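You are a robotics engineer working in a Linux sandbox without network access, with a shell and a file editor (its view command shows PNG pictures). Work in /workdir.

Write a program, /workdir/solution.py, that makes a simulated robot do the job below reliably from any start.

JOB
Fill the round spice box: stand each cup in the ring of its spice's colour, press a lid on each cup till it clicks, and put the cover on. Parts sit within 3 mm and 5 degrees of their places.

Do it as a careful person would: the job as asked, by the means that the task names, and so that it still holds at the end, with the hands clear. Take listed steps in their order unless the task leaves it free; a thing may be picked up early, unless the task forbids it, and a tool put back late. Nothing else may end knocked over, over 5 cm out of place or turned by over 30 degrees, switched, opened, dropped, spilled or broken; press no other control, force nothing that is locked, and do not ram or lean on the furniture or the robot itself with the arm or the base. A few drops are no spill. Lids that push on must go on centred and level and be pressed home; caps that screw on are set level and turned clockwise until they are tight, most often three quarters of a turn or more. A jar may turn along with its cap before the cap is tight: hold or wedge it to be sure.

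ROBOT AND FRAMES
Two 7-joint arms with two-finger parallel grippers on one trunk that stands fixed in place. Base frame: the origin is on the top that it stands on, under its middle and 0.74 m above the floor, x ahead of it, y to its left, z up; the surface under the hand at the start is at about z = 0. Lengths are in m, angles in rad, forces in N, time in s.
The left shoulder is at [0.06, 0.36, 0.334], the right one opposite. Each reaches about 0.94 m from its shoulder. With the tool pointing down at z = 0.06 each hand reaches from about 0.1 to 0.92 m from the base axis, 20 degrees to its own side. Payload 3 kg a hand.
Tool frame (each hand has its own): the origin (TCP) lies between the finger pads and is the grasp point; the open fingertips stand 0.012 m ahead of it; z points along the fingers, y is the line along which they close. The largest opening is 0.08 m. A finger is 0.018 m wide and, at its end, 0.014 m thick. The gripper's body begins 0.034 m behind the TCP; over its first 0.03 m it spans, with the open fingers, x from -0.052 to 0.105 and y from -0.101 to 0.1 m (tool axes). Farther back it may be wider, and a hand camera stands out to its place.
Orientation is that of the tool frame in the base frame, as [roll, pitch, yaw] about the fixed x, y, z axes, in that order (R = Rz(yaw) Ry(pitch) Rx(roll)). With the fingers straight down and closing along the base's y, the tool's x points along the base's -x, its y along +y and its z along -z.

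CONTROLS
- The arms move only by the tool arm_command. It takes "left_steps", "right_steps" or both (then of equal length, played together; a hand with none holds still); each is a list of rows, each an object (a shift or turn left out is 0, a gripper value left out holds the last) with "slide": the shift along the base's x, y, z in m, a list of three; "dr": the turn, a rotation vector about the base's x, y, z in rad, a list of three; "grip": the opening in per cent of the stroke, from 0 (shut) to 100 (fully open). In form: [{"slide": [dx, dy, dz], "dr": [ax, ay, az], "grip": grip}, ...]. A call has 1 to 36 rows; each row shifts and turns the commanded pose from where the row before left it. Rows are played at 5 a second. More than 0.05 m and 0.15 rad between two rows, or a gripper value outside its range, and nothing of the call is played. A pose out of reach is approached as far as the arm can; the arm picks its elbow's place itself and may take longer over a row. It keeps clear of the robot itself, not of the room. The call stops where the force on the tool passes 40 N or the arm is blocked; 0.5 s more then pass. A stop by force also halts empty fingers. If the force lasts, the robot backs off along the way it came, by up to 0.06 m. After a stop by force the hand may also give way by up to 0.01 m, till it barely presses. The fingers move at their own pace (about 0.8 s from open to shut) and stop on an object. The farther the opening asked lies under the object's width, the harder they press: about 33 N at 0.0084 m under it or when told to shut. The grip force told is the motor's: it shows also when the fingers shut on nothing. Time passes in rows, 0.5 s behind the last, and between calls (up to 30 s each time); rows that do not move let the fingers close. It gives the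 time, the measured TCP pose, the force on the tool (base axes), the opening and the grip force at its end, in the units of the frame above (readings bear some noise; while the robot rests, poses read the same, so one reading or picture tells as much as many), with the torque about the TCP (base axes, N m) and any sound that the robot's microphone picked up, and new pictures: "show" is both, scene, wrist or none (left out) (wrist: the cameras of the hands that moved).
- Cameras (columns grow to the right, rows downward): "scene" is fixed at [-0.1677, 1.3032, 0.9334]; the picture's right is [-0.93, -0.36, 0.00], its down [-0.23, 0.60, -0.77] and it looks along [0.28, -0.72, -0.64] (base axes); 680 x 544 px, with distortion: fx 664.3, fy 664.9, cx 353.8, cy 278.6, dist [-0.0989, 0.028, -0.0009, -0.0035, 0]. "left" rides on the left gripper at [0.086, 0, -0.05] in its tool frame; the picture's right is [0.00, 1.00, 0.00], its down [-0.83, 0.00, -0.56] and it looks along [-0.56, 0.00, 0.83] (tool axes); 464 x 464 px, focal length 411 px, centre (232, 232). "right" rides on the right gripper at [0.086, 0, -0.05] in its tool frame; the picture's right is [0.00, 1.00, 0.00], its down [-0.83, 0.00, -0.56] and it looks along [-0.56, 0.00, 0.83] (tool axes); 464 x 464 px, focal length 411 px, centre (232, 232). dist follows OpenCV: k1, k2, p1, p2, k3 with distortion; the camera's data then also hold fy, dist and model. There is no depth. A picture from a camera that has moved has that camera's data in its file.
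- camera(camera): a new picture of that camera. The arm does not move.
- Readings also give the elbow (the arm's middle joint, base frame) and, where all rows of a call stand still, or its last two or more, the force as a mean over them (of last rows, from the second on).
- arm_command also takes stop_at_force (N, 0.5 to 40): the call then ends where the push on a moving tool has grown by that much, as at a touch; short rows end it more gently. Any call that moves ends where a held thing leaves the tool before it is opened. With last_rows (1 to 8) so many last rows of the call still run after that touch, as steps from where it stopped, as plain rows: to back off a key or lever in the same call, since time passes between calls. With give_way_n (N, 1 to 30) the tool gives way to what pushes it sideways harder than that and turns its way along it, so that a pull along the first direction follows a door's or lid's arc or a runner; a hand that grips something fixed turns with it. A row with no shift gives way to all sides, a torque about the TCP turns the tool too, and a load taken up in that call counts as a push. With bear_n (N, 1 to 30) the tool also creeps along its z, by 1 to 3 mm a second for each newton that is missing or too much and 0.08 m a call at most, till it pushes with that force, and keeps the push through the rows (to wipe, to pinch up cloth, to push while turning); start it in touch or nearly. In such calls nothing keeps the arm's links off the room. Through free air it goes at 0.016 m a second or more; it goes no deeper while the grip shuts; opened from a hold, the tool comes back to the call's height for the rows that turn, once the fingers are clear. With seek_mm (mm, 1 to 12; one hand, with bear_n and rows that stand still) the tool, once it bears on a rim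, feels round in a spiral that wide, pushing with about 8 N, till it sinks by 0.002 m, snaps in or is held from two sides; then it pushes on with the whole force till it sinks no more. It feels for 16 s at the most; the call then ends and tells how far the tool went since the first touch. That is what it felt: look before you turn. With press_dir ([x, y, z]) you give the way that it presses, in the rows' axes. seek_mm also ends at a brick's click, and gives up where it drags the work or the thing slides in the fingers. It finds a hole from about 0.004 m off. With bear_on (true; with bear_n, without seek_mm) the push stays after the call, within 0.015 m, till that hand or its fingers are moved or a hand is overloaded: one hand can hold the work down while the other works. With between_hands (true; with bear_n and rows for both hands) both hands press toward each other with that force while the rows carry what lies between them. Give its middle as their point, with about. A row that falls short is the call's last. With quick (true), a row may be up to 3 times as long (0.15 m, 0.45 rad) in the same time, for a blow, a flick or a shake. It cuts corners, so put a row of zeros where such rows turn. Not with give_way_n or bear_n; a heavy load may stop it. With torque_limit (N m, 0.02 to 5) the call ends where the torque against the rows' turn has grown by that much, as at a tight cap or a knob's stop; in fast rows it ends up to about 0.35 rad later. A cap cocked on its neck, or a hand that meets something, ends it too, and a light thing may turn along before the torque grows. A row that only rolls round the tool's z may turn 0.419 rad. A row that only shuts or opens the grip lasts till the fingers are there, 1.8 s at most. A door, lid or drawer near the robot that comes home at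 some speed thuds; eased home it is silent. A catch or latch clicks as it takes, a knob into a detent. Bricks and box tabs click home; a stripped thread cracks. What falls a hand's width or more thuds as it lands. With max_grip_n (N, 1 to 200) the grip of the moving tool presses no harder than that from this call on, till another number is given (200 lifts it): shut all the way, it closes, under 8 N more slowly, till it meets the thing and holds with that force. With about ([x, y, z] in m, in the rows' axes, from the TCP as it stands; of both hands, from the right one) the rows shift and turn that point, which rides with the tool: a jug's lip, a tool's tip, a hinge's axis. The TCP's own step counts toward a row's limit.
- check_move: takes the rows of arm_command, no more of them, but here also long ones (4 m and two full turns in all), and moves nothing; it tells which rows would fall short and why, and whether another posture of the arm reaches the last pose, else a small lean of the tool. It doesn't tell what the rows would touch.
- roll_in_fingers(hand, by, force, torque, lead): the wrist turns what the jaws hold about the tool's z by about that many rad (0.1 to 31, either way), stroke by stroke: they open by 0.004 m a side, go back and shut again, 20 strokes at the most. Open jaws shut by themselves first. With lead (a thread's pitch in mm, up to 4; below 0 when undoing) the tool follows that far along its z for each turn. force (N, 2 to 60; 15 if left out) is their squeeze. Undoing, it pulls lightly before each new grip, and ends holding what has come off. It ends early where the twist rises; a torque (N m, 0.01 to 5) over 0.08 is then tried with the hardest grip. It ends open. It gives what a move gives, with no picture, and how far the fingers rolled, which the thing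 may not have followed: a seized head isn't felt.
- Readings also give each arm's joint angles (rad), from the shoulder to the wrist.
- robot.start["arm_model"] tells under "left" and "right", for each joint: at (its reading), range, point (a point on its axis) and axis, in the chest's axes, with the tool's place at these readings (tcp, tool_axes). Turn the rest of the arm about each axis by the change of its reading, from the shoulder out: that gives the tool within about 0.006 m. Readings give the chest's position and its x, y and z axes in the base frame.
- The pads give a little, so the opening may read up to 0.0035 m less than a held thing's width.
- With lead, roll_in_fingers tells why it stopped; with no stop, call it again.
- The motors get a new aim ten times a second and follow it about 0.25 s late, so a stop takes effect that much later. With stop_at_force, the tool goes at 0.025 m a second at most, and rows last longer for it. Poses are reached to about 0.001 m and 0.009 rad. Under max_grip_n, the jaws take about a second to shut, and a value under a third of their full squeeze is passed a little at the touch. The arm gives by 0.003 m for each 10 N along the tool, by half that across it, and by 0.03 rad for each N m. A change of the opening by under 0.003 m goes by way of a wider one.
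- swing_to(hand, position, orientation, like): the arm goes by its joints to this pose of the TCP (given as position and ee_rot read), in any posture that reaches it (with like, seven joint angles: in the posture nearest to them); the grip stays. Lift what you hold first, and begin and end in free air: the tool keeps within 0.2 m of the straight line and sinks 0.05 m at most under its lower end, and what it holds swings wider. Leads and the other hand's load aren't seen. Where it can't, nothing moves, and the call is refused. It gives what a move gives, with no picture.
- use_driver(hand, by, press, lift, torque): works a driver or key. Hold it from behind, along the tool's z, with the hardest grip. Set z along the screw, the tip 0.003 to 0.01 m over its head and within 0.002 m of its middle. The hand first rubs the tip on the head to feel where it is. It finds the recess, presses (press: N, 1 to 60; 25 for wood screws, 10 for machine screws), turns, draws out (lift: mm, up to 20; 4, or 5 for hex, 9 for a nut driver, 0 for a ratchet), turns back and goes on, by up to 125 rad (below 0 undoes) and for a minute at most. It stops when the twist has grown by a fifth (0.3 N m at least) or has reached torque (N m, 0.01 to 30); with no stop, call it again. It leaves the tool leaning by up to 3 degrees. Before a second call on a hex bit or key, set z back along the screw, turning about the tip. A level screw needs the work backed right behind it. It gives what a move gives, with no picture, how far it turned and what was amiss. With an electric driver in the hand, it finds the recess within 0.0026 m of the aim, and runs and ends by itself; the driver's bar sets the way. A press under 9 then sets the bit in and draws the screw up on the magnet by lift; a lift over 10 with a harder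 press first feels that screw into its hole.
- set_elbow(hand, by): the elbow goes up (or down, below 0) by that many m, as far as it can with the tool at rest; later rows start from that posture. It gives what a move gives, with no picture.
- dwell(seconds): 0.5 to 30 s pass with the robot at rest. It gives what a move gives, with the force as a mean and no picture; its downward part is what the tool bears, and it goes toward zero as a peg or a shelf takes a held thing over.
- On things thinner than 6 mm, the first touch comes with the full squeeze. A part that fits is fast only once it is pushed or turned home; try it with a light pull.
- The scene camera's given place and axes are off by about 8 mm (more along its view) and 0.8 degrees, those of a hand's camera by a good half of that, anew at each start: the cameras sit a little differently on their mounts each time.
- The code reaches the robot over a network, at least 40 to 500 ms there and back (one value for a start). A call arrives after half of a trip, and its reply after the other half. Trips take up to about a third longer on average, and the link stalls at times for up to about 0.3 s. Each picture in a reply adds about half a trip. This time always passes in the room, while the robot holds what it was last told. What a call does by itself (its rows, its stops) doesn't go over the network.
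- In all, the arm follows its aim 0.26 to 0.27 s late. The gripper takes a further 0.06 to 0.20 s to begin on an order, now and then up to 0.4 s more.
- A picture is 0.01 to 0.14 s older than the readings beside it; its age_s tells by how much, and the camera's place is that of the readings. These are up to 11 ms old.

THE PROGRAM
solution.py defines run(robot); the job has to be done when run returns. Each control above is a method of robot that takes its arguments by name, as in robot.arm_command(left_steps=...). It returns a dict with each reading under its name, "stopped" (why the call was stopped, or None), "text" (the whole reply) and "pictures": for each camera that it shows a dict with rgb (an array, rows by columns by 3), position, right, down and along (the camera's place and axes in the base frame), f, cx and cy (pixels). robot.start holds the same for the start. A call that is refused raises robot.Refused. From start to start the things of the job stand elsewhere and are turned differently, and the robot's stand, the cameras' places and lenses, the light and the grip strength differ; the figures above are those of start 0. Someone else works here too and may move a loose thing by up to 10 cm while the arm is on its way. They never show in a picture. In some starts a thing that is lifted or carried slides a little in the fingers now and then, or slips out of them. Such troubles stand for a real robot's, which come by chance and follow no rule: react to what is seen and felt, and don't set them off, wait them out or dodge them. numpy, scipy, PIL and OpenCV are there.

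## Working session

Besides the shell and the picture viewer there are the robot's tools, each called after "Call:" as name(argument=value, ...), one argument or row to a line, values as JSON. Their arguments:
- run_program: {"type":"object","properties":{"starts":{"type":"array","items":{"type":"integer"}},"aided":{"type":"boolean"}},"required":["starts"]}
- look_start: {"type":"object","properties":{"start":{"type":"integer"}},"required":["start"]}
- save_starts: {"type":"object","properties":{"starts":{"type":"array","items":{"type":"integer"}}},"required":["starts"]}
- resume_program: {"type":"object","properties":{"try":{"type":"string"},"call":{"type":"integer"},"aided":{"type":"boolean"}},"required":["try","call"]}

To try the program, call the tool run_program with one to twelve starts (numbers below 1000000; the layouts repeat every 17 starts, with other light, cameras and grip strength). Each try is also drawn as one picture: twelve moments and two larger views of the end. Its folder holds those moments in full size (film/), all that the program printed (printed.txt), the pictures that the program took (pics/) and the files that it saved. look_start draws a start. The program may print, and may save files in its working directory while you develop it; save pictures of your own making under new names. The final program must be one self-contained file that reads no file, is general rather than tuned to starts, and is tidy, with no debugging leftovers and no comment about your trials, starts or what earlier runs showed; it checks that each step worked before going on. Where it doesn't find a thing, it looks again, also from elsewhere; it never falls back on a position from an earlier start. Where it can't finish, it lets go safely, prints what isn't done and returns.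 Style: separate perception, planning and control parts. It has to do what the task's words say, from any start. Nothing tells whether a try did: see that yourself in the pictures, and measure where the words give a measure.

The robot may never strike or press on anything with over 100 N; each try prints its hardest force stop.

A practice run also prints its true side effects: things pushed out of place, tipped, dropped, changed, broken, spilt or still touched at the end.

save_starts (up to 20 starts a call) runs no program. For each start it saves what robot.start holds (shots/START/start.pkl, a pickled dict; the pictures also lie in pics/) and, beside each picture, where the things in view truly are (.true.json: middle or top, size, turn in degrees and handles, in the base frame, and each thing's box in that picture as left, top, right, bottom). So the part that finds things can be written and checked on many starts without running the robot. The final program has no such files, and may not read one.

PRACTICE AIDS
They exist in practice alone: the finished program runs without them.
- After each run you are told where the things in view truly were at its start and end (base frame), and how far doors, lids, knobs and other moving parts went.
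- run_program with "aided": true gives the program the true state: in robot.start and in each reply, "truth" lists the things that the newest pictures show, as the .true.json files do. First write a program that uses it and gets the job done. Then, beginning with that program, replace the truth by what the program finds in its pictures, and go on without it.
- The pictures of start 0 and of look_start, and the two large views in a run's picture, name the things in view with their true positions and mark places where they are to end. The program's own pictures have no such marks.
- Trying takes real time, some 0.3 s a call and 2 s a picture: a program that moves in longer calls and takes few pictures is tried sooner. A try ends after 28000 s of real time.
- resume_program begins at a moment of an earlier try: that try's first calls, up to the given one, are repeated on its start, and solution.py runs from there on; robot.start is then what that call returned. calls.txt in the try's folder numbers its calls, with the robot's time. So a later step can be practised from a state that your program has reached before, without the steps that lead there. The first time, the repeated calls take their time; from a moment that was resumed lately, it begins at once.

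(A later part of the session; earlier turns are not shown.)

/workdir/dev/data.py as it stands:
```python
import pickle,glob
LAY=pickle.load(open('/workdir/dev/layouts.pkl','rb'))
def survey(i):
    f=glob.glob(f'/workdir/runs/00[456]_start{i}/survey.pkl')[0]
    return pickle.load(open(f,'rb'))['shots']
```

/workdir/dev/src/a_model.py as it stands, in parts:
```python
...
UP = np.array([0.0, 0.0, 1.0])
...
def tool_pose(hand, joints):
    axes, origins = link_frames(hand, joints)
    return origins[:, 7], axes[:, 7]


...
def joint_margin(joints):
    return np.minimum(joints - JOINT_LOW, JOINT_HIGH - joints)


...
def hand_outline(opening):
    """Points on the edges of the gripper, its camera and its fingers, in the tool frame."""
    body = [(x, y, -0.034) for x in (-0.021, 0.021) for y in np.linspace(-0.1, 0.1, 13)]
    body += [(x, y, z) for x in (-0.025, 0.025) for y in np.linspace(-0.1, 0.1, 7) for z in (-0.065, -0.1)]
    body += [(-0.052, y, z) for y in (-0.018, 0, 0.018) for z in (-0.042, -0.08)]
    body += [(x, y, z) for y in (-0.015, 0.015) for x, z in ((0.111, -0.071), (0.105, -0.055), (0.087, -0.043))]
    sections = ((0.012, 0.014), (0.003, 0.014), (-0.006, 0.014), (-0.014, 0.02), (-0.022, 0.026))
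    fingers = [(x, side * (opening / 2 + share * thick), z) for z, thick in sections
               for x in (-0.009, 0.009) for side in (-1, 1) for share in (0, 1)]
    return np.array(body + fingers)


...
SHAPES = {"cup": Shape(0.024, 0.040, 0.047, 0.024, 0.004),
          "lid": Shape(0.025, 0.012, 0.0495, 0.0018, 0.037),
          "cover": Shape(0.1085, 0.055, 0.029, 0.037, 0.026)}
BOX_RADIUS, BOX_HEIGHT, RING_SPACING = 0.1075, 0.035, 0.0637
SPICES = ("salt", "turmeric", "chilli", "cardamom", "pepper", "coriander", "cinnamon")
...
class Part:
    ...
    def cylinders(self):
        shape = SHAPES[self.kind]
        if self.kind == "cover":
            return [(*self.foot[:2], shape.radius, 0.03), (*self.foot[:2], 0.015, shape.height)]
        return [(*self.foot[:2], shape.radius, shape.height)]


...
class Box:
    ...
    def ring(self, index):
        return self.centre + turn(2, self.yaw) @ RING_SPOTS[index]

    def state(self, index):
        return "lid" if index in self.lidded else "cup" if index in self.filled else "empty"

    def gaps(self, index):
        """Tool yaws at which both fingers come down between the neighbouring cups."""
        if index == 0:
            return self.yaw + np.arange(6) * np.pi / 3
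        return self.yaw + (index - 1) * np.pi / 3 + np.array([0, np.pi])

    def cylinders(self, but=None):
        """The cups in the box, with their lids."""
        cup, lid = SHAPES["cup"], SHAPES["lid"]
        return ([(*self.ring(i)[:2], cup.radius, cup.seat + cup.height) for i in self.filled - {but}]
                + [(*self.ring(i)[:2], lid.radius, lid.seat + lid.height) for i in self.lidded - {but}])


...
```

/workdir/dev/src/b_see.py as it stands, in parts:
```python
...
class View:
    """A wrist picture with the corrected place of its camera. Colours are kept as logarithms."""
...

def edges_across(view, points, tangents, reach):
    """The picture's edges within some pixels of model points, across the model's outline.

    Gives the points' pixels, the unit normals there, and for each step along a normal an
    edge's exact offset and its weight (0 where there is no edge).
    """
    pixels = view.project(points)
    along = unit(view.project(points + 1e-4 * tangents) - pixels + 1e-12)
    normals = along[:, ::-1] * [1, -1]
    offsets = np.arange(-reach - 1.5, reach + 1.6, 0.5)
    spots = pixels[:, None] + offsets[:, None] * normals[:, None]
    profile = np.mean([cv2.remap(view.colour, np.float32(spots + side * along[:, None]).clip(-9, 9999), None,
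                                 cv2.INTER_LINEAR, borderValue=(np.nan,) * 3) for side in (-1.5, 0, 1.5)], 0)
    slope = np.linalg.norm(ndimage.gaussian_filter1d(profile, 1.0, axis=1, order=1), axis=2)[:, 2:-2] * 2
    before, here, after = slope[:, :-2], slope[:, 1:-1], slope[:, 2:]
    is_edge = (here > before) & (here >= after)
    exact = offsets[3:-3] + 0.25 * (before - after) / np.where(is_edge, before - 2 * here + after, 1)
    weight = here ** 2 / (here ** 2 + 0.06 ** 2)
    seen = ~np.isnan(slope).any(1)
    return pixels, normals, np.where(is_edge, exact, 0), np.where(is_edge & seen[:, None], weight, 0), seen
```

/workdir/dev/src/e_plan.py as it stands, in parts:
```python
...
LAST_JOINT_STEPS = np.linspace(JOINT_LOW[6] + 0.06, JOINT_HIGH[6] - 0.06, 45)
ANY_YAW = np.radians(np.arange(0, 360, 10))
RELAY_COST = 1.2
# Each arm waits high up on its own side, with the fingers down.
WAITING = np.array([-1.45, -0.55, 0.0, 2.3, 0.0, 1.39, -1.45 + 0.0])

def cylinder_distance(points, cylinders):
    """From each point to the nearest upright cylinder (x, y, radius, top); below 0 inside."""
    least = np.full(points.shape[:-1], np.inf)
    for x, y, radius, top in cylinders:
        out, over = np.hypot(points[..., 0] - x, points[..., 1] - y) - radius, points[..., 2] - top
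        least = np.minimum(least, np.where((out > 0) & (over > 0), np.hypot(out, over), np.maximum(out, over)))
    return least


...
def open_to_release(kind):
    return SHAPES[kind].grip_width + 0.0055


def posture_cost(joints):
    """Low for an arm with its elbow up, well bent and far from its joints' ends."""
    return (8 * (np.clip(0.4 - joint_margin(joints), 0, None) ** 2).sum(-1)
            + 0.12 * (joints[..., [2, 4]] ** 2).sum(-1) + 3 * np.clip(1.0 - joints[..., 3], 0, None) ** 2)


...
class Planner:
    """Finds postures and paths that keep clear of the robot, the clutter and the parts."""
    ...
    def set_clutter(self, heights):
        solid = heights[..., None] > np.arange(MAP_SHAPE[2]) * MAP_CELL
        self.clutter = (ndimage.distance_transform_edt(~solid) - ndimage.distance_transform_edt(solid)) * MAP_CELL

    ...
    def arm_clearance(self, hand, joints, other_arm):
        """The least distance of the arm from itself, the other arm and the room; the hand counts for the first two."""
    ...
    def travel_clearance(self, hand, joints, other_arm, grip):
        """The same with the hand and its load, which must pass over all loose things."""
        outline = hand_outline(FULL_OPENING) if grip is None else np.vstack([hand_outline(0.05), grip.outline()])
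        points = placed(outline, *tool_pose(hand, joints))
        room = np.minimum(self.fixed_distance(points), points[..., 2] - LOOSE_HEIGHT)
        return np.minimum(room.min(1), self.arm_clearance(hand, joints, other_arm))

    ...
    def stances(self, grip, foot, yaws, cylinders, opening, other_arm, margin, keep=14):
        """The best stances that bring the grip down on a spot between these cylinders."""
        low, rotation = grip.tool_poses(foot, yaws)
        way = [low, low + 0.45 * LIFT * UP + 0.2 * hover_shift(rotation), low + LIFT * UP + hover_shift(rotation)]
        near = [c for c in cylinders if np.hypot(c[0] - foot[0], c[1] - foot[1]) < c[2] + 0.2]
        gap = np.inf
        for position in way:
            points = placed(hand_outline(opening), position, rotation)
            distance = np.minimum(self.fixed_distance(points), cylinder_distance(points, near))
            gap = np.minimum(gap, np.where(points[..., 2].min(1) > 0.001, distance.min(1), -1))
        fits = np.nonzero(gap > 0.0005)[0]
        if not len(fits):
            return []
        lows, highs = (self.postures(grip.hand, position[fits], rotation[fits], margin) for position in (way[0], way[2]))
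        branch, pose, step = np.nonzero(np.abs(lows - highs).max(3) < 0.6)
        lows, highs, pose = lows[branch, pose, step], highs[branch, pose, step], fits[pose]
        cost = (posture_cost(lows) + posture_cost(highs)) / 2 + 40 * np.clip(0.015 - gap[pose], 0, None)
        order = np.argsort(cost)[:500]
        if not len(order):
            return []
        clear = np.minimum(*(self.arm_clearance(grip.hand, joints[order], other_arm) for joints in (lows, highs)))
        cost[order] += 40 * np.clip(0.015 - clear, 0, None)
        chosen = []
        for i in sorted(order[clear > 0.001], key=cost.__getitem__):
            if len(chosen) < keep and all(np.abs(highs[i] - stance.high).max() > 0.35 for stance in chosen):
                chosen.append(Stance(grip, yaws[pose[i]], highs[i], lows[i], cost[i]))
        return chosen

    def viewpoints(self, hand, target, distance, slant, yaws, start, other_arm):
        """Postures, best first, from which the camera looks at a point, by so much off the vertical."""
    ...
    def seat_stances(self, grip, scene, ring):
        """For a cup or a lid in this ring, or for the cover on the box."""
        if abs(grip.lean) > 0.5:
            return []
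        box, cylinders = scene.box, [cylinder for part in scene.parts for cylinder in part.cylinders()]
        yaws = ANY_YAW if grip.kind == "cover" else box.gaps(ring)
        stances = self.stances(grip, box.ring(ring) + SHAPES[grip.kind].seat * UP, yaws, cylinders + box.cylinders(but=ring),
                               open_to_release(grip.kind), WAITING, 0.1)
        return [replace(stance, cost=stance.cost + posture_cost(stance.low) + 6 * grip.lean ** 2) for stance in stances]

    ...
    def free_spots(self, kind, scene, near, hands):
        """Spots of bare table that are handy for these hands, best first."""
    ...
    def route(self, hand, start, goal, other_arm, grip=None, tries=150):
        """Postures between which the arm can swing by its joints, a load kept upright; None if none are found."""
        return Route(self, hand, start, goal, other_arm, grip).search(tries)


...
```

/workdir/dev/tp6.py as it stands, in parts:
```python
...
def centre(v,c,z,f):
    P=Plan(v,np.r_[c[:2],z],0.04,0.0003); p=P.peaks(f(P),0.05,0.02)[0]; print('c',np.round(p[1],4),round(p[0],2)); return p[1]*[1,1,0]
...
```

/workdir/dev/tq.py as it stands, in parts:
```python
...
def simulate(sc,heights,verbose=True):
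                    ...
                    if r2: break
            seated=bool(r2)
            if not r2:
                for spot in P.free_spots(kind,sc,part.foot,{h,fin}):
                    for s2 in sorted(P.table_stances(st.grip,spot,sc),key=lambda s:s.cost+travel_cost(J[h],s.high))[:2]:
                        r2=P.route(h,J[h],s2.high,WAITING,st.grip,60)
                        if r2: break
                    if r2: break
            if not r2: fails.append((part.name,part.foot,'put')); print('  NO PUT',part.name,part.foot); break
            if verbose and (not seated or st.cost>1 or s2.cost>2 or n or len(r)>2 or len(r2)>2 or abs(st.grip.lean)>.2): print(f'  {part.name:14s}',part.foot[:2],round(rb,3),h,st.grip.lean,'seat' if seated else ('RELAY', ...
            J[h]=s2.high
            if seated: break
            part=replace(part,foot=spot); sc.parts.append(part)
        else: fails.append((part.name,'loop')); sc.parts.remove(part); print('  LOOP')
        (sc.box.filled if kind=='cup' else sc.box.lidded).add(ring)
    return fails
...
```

```bash
cd /workdir; python3 - <<'EOF'
s=open('/workdir/dev/src/a_model.py').read()
s=s.replace('''    fingers = [(x, side * (opening / 2 + share * thick), z) for z, thick in sections
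               for x in (-0.009, 0.009) for side in (-1, 1) for share in (0, 1)]''','''    fingers = [(x, side * (opening / 2 + share * thick), z) for z, thick in sections for side in (-1, 1)
               for x, share in ((-0.009, 0), (0.009, 0), (-0.009, 1), (0, 1), (0.009, 1))]''')
a=s.index("    def gaps(self, index):"); b=s.index("    def cylinders(self, but=None):")
s=s[:a]+s[b:]
s=s.replace('''        """The cups in the box, with their lids."""''','''        """Its wall, and the cups in it with their lids."""''')
s=s.replace('''        return ([(*self.ring(i)[:2], cup.radius, cup.seat + cup.height) for i in self.filled - {but}]
''','''        return ([(*self.centre[:2], BOX_RADIUS, BOX_HEIGHT, BOX_BORE)]
                + [(*self.ring(i)[:2], cup.radius, cup.seat + cup.height) for i in self.filled - {but}]
''')
s=s.replace("BOX_RADIUS, BOX_HEIGHT, RING_SPACING = 0.1075, 0.035, 0.0637","BOX_RADIUS, BOX_BORE, BOX_HEIGHT, RING_SPACING = 0.1075, 0.1019, 0.035, 0.0637")
open('/workdir/dev/src/a_model.py','w').write(s)
s=open('/workdir/dev/src/e_plan.py').read()
s=s.replace('''    """From each point to the nearest upright cylinder (x, y, radius, top); below 0 inside."""''','''    """From each point to the nearest upright cylinder (x, y, radius, top, and a tube's bore); below 0 inside."""''')
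s=s.replace('''    for x, y, radius, top in cylinders:
        out, over = np.hypot(points[..., 0] - x, points[..., 1] - y) - radius, points[..., 2] - top
''','''    for x, y, radius, top, *bore in cylinders:
        off_axis, over = np.hypot(points[..., 0] - x, points[..., 1] - y), points[..., 2] - top
        out = np.maximum(off_axis - radius, bore[0] - off_axis) if bore else off_axis - radius
''')
s=s.replace('''        yaws = ANY_YAW if grip.kind == "cover" else box.gaps(ring)
        stances = self.stances(grip, box.ring(ring) + SHAPES[grip.kind].seat * UP, yaws, cylinders + box.cylinders(but=ring),
                               open_to_release(grip.kind), WAITING, 0.1)''','''        stances = self.stances(grip, box.ring(ring) + SHAPES[grip.kind].seat * UP, box.yaw + ANY_YAW,
                               cylinders + box.cylinders(but=ring), open_to_release(grip.kind), WAITING, 0.1)''')
s=s.replace("ANY_YAW = np.radians(np.arange(0, 360, 10))","ANY_YAW = np.radians(np.arange(0, 360, 7.5))")
s=s.replace("40 * np.clip(0.015 - gap[pose], 0, None)","0.004 / (gap[pose] + 0.002)")
s=s.replace("40 * np.clip(0.015 - clear, 0, None)","60 * np.clip(0.02 - clear, 0, None)")
open('/workdir/dev/src/e_plan.py','w').write(s)
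s=open('/workdir/dev/tq.py').read()
s=s.replace("print('  NO PUT',part.name,part.foot); break","print('  NO PUT',part.name,part.foot,h,st.grip.lean,st.high,P.travel_clearance(h,st.high[None],WAITING,st.grip)*1e3,P.arm_clearance(h,st.high[None],WAITING)*1e3,direct,len(P.free_spots(kind,sc,part.foot,{h,fin})),s2.high); break")
open('/workdir/dev/tq.py','w').write(s)
EOF
export OMP_NUM_THREADS=1 OPENBLAS_NUM_THREADS=1; python3 dev/tq.py 2 13 > /tmp/o0 2>&1 & python3 dev/tq.py 5 > /tmp/o1 2>&1; wait; cat /tmp/o0 /tmp/o1
```

```text
[[ 0.11 -0.74  0.45]] [[-1.0, 0.0, 0.0], [-0.0, 1.0, -0.0], [-0.0, -0.0, -1.0]]
layout 2 [ 0.37 -0.06  0.  ]
  salt cup       [ 0.38 -0.32] 0.32 left 0.0 seat 0 c 0.1 0.1 m 0.69 0.74 swings 3 1 t 3.0 0.2 0.1 [ 1.07  1.03  0.09  1.23 -0.1   0.88 -0.91] [ 0.89  0.48  0.05  2.29 -0.06  0.37 -1.04]
  NO PUT turmeric cup [ 0.3  -0.47  0.  ] right -0.15 [-0.42  0.07  0.27  2.7   2.67 -0.35 -1.55] [20.] [50.98] True 6 [ 1.52  0.18 -0.44  2.58 -2.62 -0.47  1.  ]
  chilli cup     [ 0.25 -0.23] 0.234 left 0.0 seat 0 c 0.1 0.3 m 1.05 0.75 swings 3 1 t 2.0 0.2 0.1 [ 1.17  0.68  0.08  1.93 -0.1   0.54 -1.04] [ 0.99  0.48  0.06  2.29 -0.08  0.37 -1.17]
  cinnamon cup   [ 0.47 -0.43] 0.42 right 0.0 seat 0 c 0.1 0.8 m 0.41 0.57 swings 2 3 t 1.7 0.0 0.2 [-0.21  0.33  0.03  2.63 -0.05  0.18 -0.66] [ 0.74  0.4   0.11  2.46 -0.15  0.28 -0.66]
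  lid            [ 0.35 -0.23] 0.323 left 0.0 seat 0 c 0.2 0.9 m 0.91 0.73 swings 3 1 t 2.2 0.1 0.0 [ 1.05  0.81  0.06  1.73 -0.08  0.6  -0.02] [ 0.94  0.45 -0.    2.3   0.    0.39  0.49]
  lid            [ 0.07 -0.22] 0.137 left -0.45 seat 0 c 0.8 2.0 m 0.28 0.47 swings 1 1 t 1.5 0.0 0.1 [ 1.56  0.72 -0.2   2.16 -0.97 -0.3   0.74] [ 0.44  0.63  0.49  2.33 -0.04 -0.1  -0.66]
  lid            [0.05 0.15] 0.212 right -0.15 seat 0 c 0.5 1.4 m 0.68 0.46 swings 4 2 t 1.5 1.0 0.1 [ 0.46  1.04  1.03  2.15 -1.14  0.87 -1.68] [ 0.69  0.29  0.2   2.58 -0.03  0.43 -2.82]
  lid            [0.15 0.26] 0.13 right -0.55 ('RELAY', np.False_) 0 c 0.6 0.2 m 0.71 0.44 swings 1 4 t 0.8 0.0 0.2 [ 0.73  0.89  0.65  2.04  0.2   0.13 -1.42] 
  lid            [0.18 0.  ] 0.379 left 0.0 seat 0 c 0.3 1.1 m 0.31 0.74 swings 3 1 t 2.0 0.0 0.0 [ 1.21  0.36  0.02  2.73 -0.1   0.05 -1.42] [ 0.98  0.46  0.08  2.3  -0.09  0.39 -1.42]
  => [('turmeric cup', array([ 0.3 , -0.47,  0.  ]), 'put')] 58
layout 13 [0.33 0.45 0.  ]
  salt cup       [0.51 0.03] 0.561 left 0.15 seat 0 c 0.1 1.7 m 0.86 0.19 swings 3 5 t 2.4 0.3 0.9 [ 0.83  0.56 -0.18  2.17 -0.14  0.38 -1.68] [ 1.07  0.44 -1.11  2.85  1.16  0.52 -0.53]
  turmeric cup   [0.4  0.25] 0.354 left 0.3 seat 0 c 0.4 2.8 m 0.37 0.13 swings 1 2 t 2.3 0.0 0.1 [ 1.57  0.55 -0.96  2.66  0.63  0.5  -1.17] [ 1.32  0.78 -1.19  2.91  1.25  0.68 -1.55]
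  chilli cup     [0.53 0.29] 0.476 left 0.3 seat 0 c 0.3 3.4 m 0.46 0.11 swings 6 5 t 1.5 0.5 1.3 [ 0.64  0.48 -0.42  2.58 -0.02 -0.11 -2.44] [-1.69 -0.89  1.81  2.92  1.43  1.11 -0.53]
  cardamom cup   [0.28 0.21] 0.271 right -0.3 seat 0 c 0.1 0.9 m 0.71 0.60 swings 3 1 t 1.9 0.6 0.1 [ 0.77  0.67  0.36  2.13 -0.27  0.13 -0.4 ] [ 0.91  1.13  0.42  1.22 -0.3   0.62 -0.53]
  pepper cup     [0.31 0.28] 0.265 left -0.3 seat 0 c 0.8 1.4 m 0.22 0.38 swings 3 1 t 2.7 0.1 0.0 [-1.16  0.57  1.18  2.82 -1.1   0.76 -2.57] [-1.4   0.55  1.08  2.66 -1.    0.79 -2.82]
  coriander cup  [0.53 0.18] 0.502 left 0.3 seat 0 c 0.2 0.9 m 0.63 0.36 swings 3 3 t 2.0 0.3 0.4 [ 0.68  0.47 -0.33  2.4  -0.68  0.18 -1.42] [-0.56  0.25  0.15  2.67  0.14  0.51  0.23]
  cinnamon cup   [0.43 0.03] 0.494 left -0.15 seat 0 c 0.1 2.5 m 0.59 0.23 swings 2 5 t 1.8 0.1 0.3 [ 0.25  0.48  0.37  2.44 -0.34  0.15 -0.53] [-1.98  0.54  1.05  2.8  -1.15  0.42 -1.42]
  lid            [0.15 0.16] 0.219 left -0.45 seat 0 c 0.7 2.6 m 0.21 0.31 swings 2 1 t 2.0 0.1 0.1 [-0.36  0.73  1.08  2.83 -1.11  0.87 -2.31] [-1.69  0.47  1.14  2.73 -0.61  0.8  -2.57]
  lid            [0.38 0.16] 0.374 right -0.3 seat 0 c 0.1 1.8 m 0.77 0.63 swings 3 1 t 2.2 0.0 0.0 [ 0.66  0.72  0.33  2.07  0.11  0.2  -1.04] [ 0.89  1.1   0.44  1.27 -0.45  0.59 -0.15]
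  lid            [0.29 0.87] 0.558 left -0.15 seat 0 c 0.2 2.3 m 0.96 0.28 swings 1 2 t 1.7 0.0 0.1 [-1.6   0.69  0.41  2.07 -0.28  0.55 -2.06] [-1.57  0.48  1.11  2.76 -0.96  0.53 -2.19]
  lid            [0.2  0.66] 0.332 left -0.45 seat 0 c 0.3 2.1 m 0.44 0.47 swings 3 1 t 1.6 0.0 0.0 [-1.11  0.36  0.    2.59 -0.14  0.65 -3.2 ] [-0.69  0.27  0.27  2.57  0.03  0.75 -2.95]
  lid            [0.09 0.53] 0.172 left 0.45 seat 0 c 1.7 2.9 m 0.07 0.28 swings 4 1 t 1.1 0.9 0.1 [ 0.67  1.   -1.06  2.96  1.42  0.98 -1.29] [ 1.22  0.85 -1.18  2.76  0.92  0.65 -1.55]
  lid            [0.17 0.74] 0.402 left 0.45 seat 0 c 0.2 3.1 m 0.49 0.27 swings 2 3 t 1.9 0.0 0.1 [-0.39  0.54 -0.69  2.55 -0.13  0.4  -0.91] [ 1.19  1.   -1.31  2.77  1.14  1.19 -0.91]
  lid            [0.03 0.72] 0.365 left 0.45 seat 0 c 0.1 3.9 m 0.54 0.19 swings 2 3 t 1.8 0.0 0.1 [-0.89  0.5  -0.61  2.5   0.22  0.67 -0.53] [ 1.39  0.88 -1.35  2.85  1.18  1.18 -0.66]
  cover          [0.4 0.7] 0.479 left 0.3 seat 0 c 0.5 1.8 m 0.82 0.14 swings 2 1 t 2.4 0.0 0.1 [-0.46  0.48 -0.31  2.22  0.21  0.78 -0.15] [-0.43 -0.01  0.13  2.9  -0.32  0.53 -0.28]
  => [] 36
[[ 0.11 -0.74  0.45]] [[-1.0, 0.0, 0.0], [-0.0, 1.0, -0.0], [-0.0, -0.0, -1.0]]
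layout 5 [0.34 0.44 0.  ]
  salt cup       [0.46 0.1 ] 0.474 left 0.3 seat 0 c 0.1 1.6 m 0.76 0.24 swings 3 2 t 2.8 0.3 0.3 [ 0.98  0.49 -0.33  2.27  0.01  0.66 -0.53] [ 1.05  0.43 -1.08  2.8   0.77  0.59 -0.66]
  turmeric cup   [0.36 0.24] 0.326 left 0.3 seat 0 c 0.3 2.7 m 0.35 0.15 swings 1 2 t 2.4 0.0 0.1 [ 1.5   0.45 -0.94  2.68  0.73  0.64 -0.53] [ 1.42  0.95 -1.23  2.88  1.33  0.89 -1.42]
  chilli cup     [0.1  0.11] 0.258 right -0.45 seat 0 c 0.2 2.8 m 0.74 0.65 swings 3 2 t 1.9 0.1 0.3 [ 0.6   0.62  0.71  2.3  -0.08  0.65 -2.19] [ 1.01  1.08  0.33  1.37 -0.5   0.32  0.11]
  pepper cup     [0.18 0.48] 0.173 left 0.45 seat 0 c 2.2 1.6 m 0.05 0.42 swings 2 1 t 1.2 0.0 0.1 [-1.84 -1.07  1.93  2.98  1.36  1.15 -1.17] [-0.07  0.27 -0.03  2.61 -0.23  0.7  -0.15]
  coriander cup  [0.15 0.23] 0.157 right -0.3 ('RELAY', np.False_) 0 c 0.2 0.1 m 0.78 0.44 swings 4 2 t 1.5 0.1 0.2 [ 0.94  0.67  0.42  2.14 -0.06  0.21 -0.91] 
  coriander cup  [0.32 0.06] 0.397 left -0.3 seat 0 c 0.2 1.0 m 0.39 0.37 swings 2 2 t 2.1 0.0 0.1 [ 0.24  0.35  0.54  2.65  0.47  0.27 -2.19] [-0.49  0.25  0.13  2.67  0.11  0.52 -2.95]
  cinnamon cup   [0.5  0.33] 0.443 left -0.3 seat 0 c 0.4 2.5 m 0.30 0.28 swings 2 4 t 1.0 0.1 0.1 [-0.36  0.47  0.54  2.64  0.74 -0.28 -0.91] [ 0.7   0.43 -1.07  2.76  1.21  0.71 -3.08]
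  lid            [0.5  0.47] 0.455 left -0.15 seat 0 c 0.7 2.8 m 0.49 0.16 swings 4 4 t 0.8 0.5 0.1 [-0.38  0.46  0.18  2.54  0.42  0.02 -1.04] [ 1.36  0.55 -1.21  2.87  1.16  0.5   1.63]
  lid            [0.46 0.21] 0.43 right 0.15 seat 0 c 0.1 1.4 m 0.44 0.44 swings 3 1 t 1.9 0.6 0.0 [ 0.74  0.89  0.23  1.65 -0.29  0.48 -3.2 ] [ 0.77  1.21  0.7   1.14 -0.76  0.9  -3.2 ]
  lid            [0.05 0.6 ] 0.236 left 0.45 seat 0 c 0.6 2.1 m 0.24 0.40 swings 3 2 t 1.7 0.1 0.1 [-0.38  0.54 -0.98  2.8   0.99  0.78 -0.53] [ 0.23  0.24 -0.29  2.64 -0.2   0.7  -0.28]
  lid            [0.27 0.23] 0.25 left 0.45 seat 0 c 0.5 2.1 m 0.27 0.47 swings 4 2 t 2.4 0.1 0.1 [-0.56  0.51  0.93  2.77 -0.91  0.75  0.49] [-0.73  0.28  0.33  2.57  0.04  0.75  0.23]
  lid            [0.17 0.61] 0.279 left 0.45 seat 0 c 0.2 3.0 m 0.29 0.33 swings 1 3 t 1.8 0.0 0.1 [-1.13  0.29 -0.    2.75 -0.07  0.56 -0.02] [-1.73  0.6   1.24  2.71 -1.25  1.05 -0.02]
  lid            [0.12 0.76] 0.408 left 0.45 seat 0 c 0.1 3.1 m 0.70 0.26 swings 3 3 t 1.7 0.0 0.1 [-1.67  0.49  0.26  2.34 -0.39  0.8  -0.02] [-2.12  0.92  1.32  2.77 -1.13  1.19  0.74]
  lid            [0.34 0.85] 0.567 left 0.3 seat 0 c 0.1 4.0 m 1.02 0.12 swings 4 4 t 1.7 0.0 0.1 [-1.12  0.7   0.04  1.89  0.15  0.82  0.36] [ 1.62  1.07 -1.37  2.92  1.44  1.27 -0.66]
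  cover          [0.42 0.68] 0.484 left 0.3 seat 0 c 0.5 1.9 m 0.78 0.27 swings 3 4 t 2.8 0.0 0.2 [-0.22  0.49 -0.43  2.26  0.04  0.68 -0.66] [ 1.51  1.01 -1.41  2.77  1.18  1.12 -1.04]
  => [] 34
```

```bash
cd /workdir; python3 - <<'EOF'
s=open('/workdir/dev/src/b_see.py').read()
a=s.index("def edges_across"); open('/workdir/dev/edges.py','w').write(s[a:]); s=s[:a].rstrip()+"\n"
open('/workdir/dev/src/b_see.py','w').write(s)
s=open('/workdir/dev/src/e_plan.py').read()
s=s.replace('''    return (8 * (np.clip(0.4 - joint_margin(joints), 0, None) ** 2).sum(-1)
''','''    margin = joint_margin(joints)
    return ((8 * np.clip(0.4 - margin, 0, None) ** 2 + 120 * np.clip(0.16 - margin, 0, None) ** 2).sum(-1)
''')
s=s.replace("-1.45 + 0.0])","-1.45])")
open('/workdir/dev/src/e_plan.py','w').write(s)
EOF
cat > dev/src/f_ctl.py <<'EOF'


# ======================================================================================
# Control
# ======================================================================================

class Arms:
    """Turns postures, short straight moves and grips into calls of the robot, and keeps its last readings."""

    def __init__(self, robot):
        self.robot, self.state = robot, robot.start
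        self.corrections = {hand: np.zeros(6) for hand in HANDS}

    def joints(self, hand):
        return np.array(self.state[hand + "_joint angles"])

    def pose(self, hand):
        return np.array(self.state[hand + "_position"]), Rotation.from_euler("xyz", self.state[hand + "_ee_rot"]).as_matrix()

    def opening(self, hand):
        return self.state[hand + "_opening"]

    def lifting_force(self, hand):
        """Upward force on the tool: what it presses down with, less what it carries."""
        return self.state[hand + "_wrist_force"][2]

    def picture(self, hand):
        return View(hand, self.robot.camera(camera=hand)["pictures"][hand], self.opening(hand), self.corrections[hand])

    def rows(self, hand, rows, **options):
        self.state = self.robot.arm_command(**{hand + "_steps": rows}, **options)
        return self.state

    def set_opening(self, hand, opening):
        self.rows(hand, [{"grip": float(np.clip(100 * opening / FULL_OPENING, 0, 100))}])

    def swing(self, hand, joints):
        """Go by the joints to a posture. False if the robot refuses or is stopped."""
        position, rotation = (part[0] for part in tool_pose(hand, joints))
        try:
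            self.state = self.robot.swing_to(hand=hand, position=position.tolist(), like=np.asarray(joints).tolist(),
                                             orientation=Rotation.from_matrix(rotation).as_euler("xyz").tolist())
        except self.robot.Refused:
            return False
        return not self.state["stopped"]

    def straight_rows(self, hand, position, rotation, step):
        here, axes = self.pose(hand)
        shift, spin = position - here, Rotation.from_matrix(rotation @ axes.T).as_rotvec()
        count = int(np.clip(np.ceil(max(np.linalg.norm(shift) / step, np.linalg.norm(spin) / 0.06)), 1, 36))
        return [{"slide": (shift / count).tolist(), "dr": (spin / count).tolist()}] * count

    def slide(self, hand, position, rotation, step=0.015, **options):
        """Go straight to a pose nearby. False if the robot is stopped."""
        return not self.rows(hand, self.straight_rows(hand, position, rotation, step), **options)["stopped"]
EOF
cat > dev/build.sh <<'EOF'
#!/bin/bash
# usage: build.sh [extra files]; concatenates the sources into solution.py
cd /workdir; cat dev/src/*.py "$@" > solution.py; python3 -m py_compile solution.py && wc -l solution.py
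EOF
chmod +x dev/build.sh
cat > dev/x.py <<'EOF'

import pickle,time
def run(robot):
    A=Arms(robot); P=Planner(); shots=[]
    L=pickle.load(open('/workdir/dev/layouts.pkl','rb'))[2]
    for h in HANDS:
        p,R=A.pose(h); A.slide(h,np.r_[p[:2],0.42],R,0.04)
    def go(h,q):
        r=P.route(h,A.joints(h),q,A.joints(OTHER[h]))
        if r is None: print('no route'); return False
        for w in r:
            t=A.state['time_s']; ok=A.swing(h,w); print(ok,np.round(abs(A.joints(h)-w).max(),3),round(A.state['time_s']-t,1),np.round((A.pose(h)[0]-tool_pose(h,w)[0][0])*1e3,1),end='; ')
        print(); return True
    for h in HANDS: go(h,WAITING)
    P.set_clutter(pickle.load(open('/workdir/dev/heights0.pkl','rb'))[2])
    def look(h,tag,c,d,sl,yaw):
        for q in P.viewpoints(h,np.array(c),d,sl,yaw+np.array([-.3,0,.3]),A.joints(h),WAITING):
            if go(h,q):
                r=robot.camera(camera=h); shots.append(dict(tag=tag,hand=h,c=c,pic=r['pictures'][h],pose=A.pose(h),q=A.joints(h),truth=r['truth'])); return
        print('no view',tag,yaw)
    def of(n): return [t for t in L if t['name']==n]
    for h in ('right','left'):
        c=[0.367,-0.062,0.015]
        look(h,'box',c,0.3,0,0.7 if h=='right' else -0.7)
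        for k in range(4): look(h,'box',c,0.21,0.45,(k*np.pi/2-0.6)*(1 if h=='right' else -1))
        things=of('cardamom cup')+of('cinnamon cup')+of('cup lid')[3:4]+of('box cover') if h=='right' else of('chilli cup')+of('pepper cup')+of('salt cup')+of('cup lid')[0:1]+of('box cover')
        for t in things:
            c=[*t['centre'][:2],t['foot_top_z'][1]]
            for k in range(4): look(h,t['name'],c,0.15 if k%2 or 'cover' not in t['name'] else 0.28,0.6 if k%2 else 0.3,(k*np.pi/2-0.6)*(1 if h=='right' else -1))
        go(h,WAITING)
    pickle.dump(shots,open('shots.pkl','wb'))
EOF
dev/build.sh dev/x.py
```

```text
919 solution.py
```

Call:
run_program(
  starts=[19],
  aided=true,
)

```text
start 19: the program ran to its end; ended at 210 s after 98 calls; force stops 0; side effects: none; picture: runs/013_start19/film.png
truly, at the start (base frame, m): round spice box middle [0.367, -0.062, 0.018], turned -86.0 degrees; salt cup middle [0.377, -0.319, 0.02], turned 112.0 degrees; turmeric cup middle [0.304, -0.473, 0.02], turned -118.0 degrees; chilli cup middle [0.253, -0.227, 0.02], turned -108.0 degrees; cardamom cup middle [0.46, -0.224, 0.02], turned 55.0 degrees; pepper cup middle [0.163, -0.163, 0.02], turned 45.0 degrees; coriander cup middle [0.281, -0.343, 0.02], turned 4.0 degrees; cinnamon cup middle [0.474, -0.432, 0.02], turned 141.0 degrees; box cover middle [0.41, 0.195, 0.028], turned 84.0 degrees; cup lid middle [0.355, -0.229, 0.006], turned 24.0 degrees; cup lid middle [0.074, -0.224, 0.006], turned 38.0 degrees; cup lid middle [0.202, 0.061, 0.006], turned 115.0 degrees; cup lid middle [0.198, -0.022, 0.006], turned -145.0 degrees; cup lid middle [0.47, 0.355, 0.006], turned 178.0 degrees; cup lid middle [0.051, 0.148, 0.006],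 turned 49.0 degrees; cup lid middle [0.148, 0.264, 0.006], turned 161.0 degrees
truly, at the end (base frame, m): round spice box middle [0.367, -0.062, 0.018], turned -86.0 degrees; salt cup middle [0.377, -0.319, 0.02], turned 112.0 degrees; turmeric cup middle [0.304, -0.473, 0.02], turned -118.0 degrees; chilli cup middle [0.253, -0.227, 0.02], turned -108.0 degrees; cardamom cup middle [0.46, -0.224, 0.02], turned 55.0 degrees; pepper cup middle [0.163, -0.163, 0.02], turned 45.0 degrees; coriander cup middle [0.281, -0.343, 0.02], turned 4.0 degrees; cinnamon cup middle [0.474, -0.432, 0.02], turned 141.0 degrees; box cover middle [0.41, 0.195, 0.028], turned 84.0 degrees; cup lid middle [0.355, -0.229, 0.006], turned 24.0 degrees; cup lid middle [0.074, -0.224, 0.006], turned 38.0 degrees; cup lid middle [0.202, 0.061, 0.006], turned 115.0 degrees; cup lid middle [0.198, -0.022, 0.006], turned -145.0 degrees; cup lid middle [0.47, 0.355, 0.006], turned 178.0 degrees; cup lid middle [0.051, 0.148, 0.006], turned 49.0 degrees; cup lid middle [0.148, 0.264, 0.006], turned 161.0 degrees
True 0.015 3.6 [ 0.7 -0.8  0.5]; True 0.006 2.4 [ 0.1 -1.  -0.3]; 
True 0.002 3.3 [-0.4  0.2 -0.4]; 
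True 0.026 3.3 [ 0.1  0.6 -0.1]; True 0.034 2.6 [ 0.   0.3 -0. ]; 
True 0.155 2.9 [-0.2 -0.2 -0. ]; 
True 0.276 3.3 [ 0.3  0.3 -0.4]; 
True 0.348 3.5 [ 0.1 -0.  -0.3]; 
True 0.327 3.1 [-0.1 -0.1 -0.4]; 
no view cardamom cup -0.6
True 0.057 4.5 [0.2 0.3 0.3]; True 0.045 2.4 [-0.3 -0.2  0.2]; True 0.01 1.5 [ 0.2  0.7 -0. ]; 
True 0.041 2.2 [-0.5 -0.1 -0. ]; True 0.016 1.6 [ 0.1  0.3 -0.3]; True 0.084 1.5 [ 0.2 -0.8 -0.5]; 
True 0.021 4.0 [ 0.3 -0.4  0.2]; True 0.011 2.0 [0.4 0.  0.1]; 
True 0.021 3.4 [ 0.1  0.6 -0.3]; True 0.014 1.8 [-0.1 -0.2  0. ]; True 0.011 3.9 [-0.2  0.1 -0.1]; 
True 0.041 2.8 [-0.5 -0.  -0.3]; 
True 0.064 3.1 [0.  0.3 0.2]; 
True 0.058 5.7 [ 0.2 -0.3  0.2]; 
no view cup lid -0.6
True 0.04 2.5 [ 0.1 -0.  -0.1]; True 0.159 2.7 [-0.6 -0.2 -0. ]; 
no view cup lid 2.541592653589793
True 0.06 5.7 [-0.1  0.1  0.2]; 
True 0.011 6.6 [-0.  -0.4 -0.4]; 
True 0.036 2.6 [ 0.  -0.2  0.1]; 
True 0.06 3.4 [ 0.4 -0.5  0.3]; 
True 0.009 3.9 [-0.3  0.  -0.1]; 
True 0.057 3.3 [ 0.2 -0.5  0.5]; True 0.048 3.3 [-0.6 -0.7 -0.2]; True 0.003 2.9 [ 1.1 -0.1  0.1]; 
True 0.103 3.9 [-0.2  0.5 -0.1]; True 0.033 2.9 [-0.4 -0.5 -0.4]; 
True 0.007 3.2 [0.7 0.2 0.1]; 
True 0.032 2.7 [-0.2  0.7 -0.1]; 
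True 0.067 3.5 [ 0.1  0.  -0.1]; 
True 0.027 3.8 [0.5 0.9 0.2]; 
True 0.025 6.9 [ 0.1  0.2 -0.9]; 
True 0.004 2.3 [-0.2 -0.3  0.2]; 
no view chilli cup -2.541592653589793
True 0.019 5.7 [-0.2 -0.1 -0.4]; 
True 0.006 6.6 [-0.1  0.3 -0.2]; 
True 0.014 2.7 [-0.1  0.4  0.1]; 
no view pepper cup -2.541592653589793
True 0.036 5.1 [ 0.   0.1 -0.1]; True 0.004 2.1 [ 0.   0.2 -0.4]; 
True 0.009 4.9 [ 0.2  0.1 -0.1]; True 0.01 3.1 [ 0.1  0.  -0.6]; 
True 0.015 2.6 [ 0.5  0.  -0.1]; 
no view salt cup -2.541592653589793
True 0.021 5.8 [-0.   0.3  0.1]; 
no view cup lid 0.6
True 0.024 4.9 [-0.3 -0.2 -0.1]; 
no view cup lid -2.541592653589793
True 0.011 5.0 [-0.3  0.5 -0.4]; 
True 0.008 6.2 [-0.2  0.3  0. ]; 
True 0.099 3.2 [-0.3 -0.1  0.2]; 
True 0.007 2.8 [ 0.  -0.3 -0.2]; 
True 0.017 4.3 [-0.1  0.1 -0.6]; 
True 0.007 4.3 [-0.7  0.2 -0.9]; True 0.003 2.0 [-0.3 -0.  -0.4];
```

```bash
cd /workdir; python3 -c "
import pickle,numpy as np,cv2
np.set_printoptions(precision=2,suppress=True)
S=pickle.load(open('runs/013_start19/shots.pkl','rb'))
for s in S[:6]: print(s['q'])
ims=[cv2.resize(s['pic']['rgb'][:,:,::-1],(200,200),interpolation=cv2.INTER_AREA) for s in S]
ims+=[ims[0]*0]*(-len(ims)%7)
cv2.imwrite('dev/a.png',np.vstack([np.hstack(ims[i:i+7]) for i in range(0,len(ims),7)]))
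"
```

```text
[ 0.39  0.28  0.38  1.98 -0.05  1.5   0.12]
[ 1.02  0.02 -0.24  2.61  0.24  0.6   0.87]
[ 0.96  0.02 -0.19  2.59 -0.11  0.66 -0.41]
[ 0.89  0.02 -0.15  2.66 -0.31  0.41 -1.81]
[ 0.22  0.02  0.54  2.69 -0.09  0.29 -2.97]
[ 0.42  0.09 -0.08  2.65  0.02  0.4  -0.66]
```

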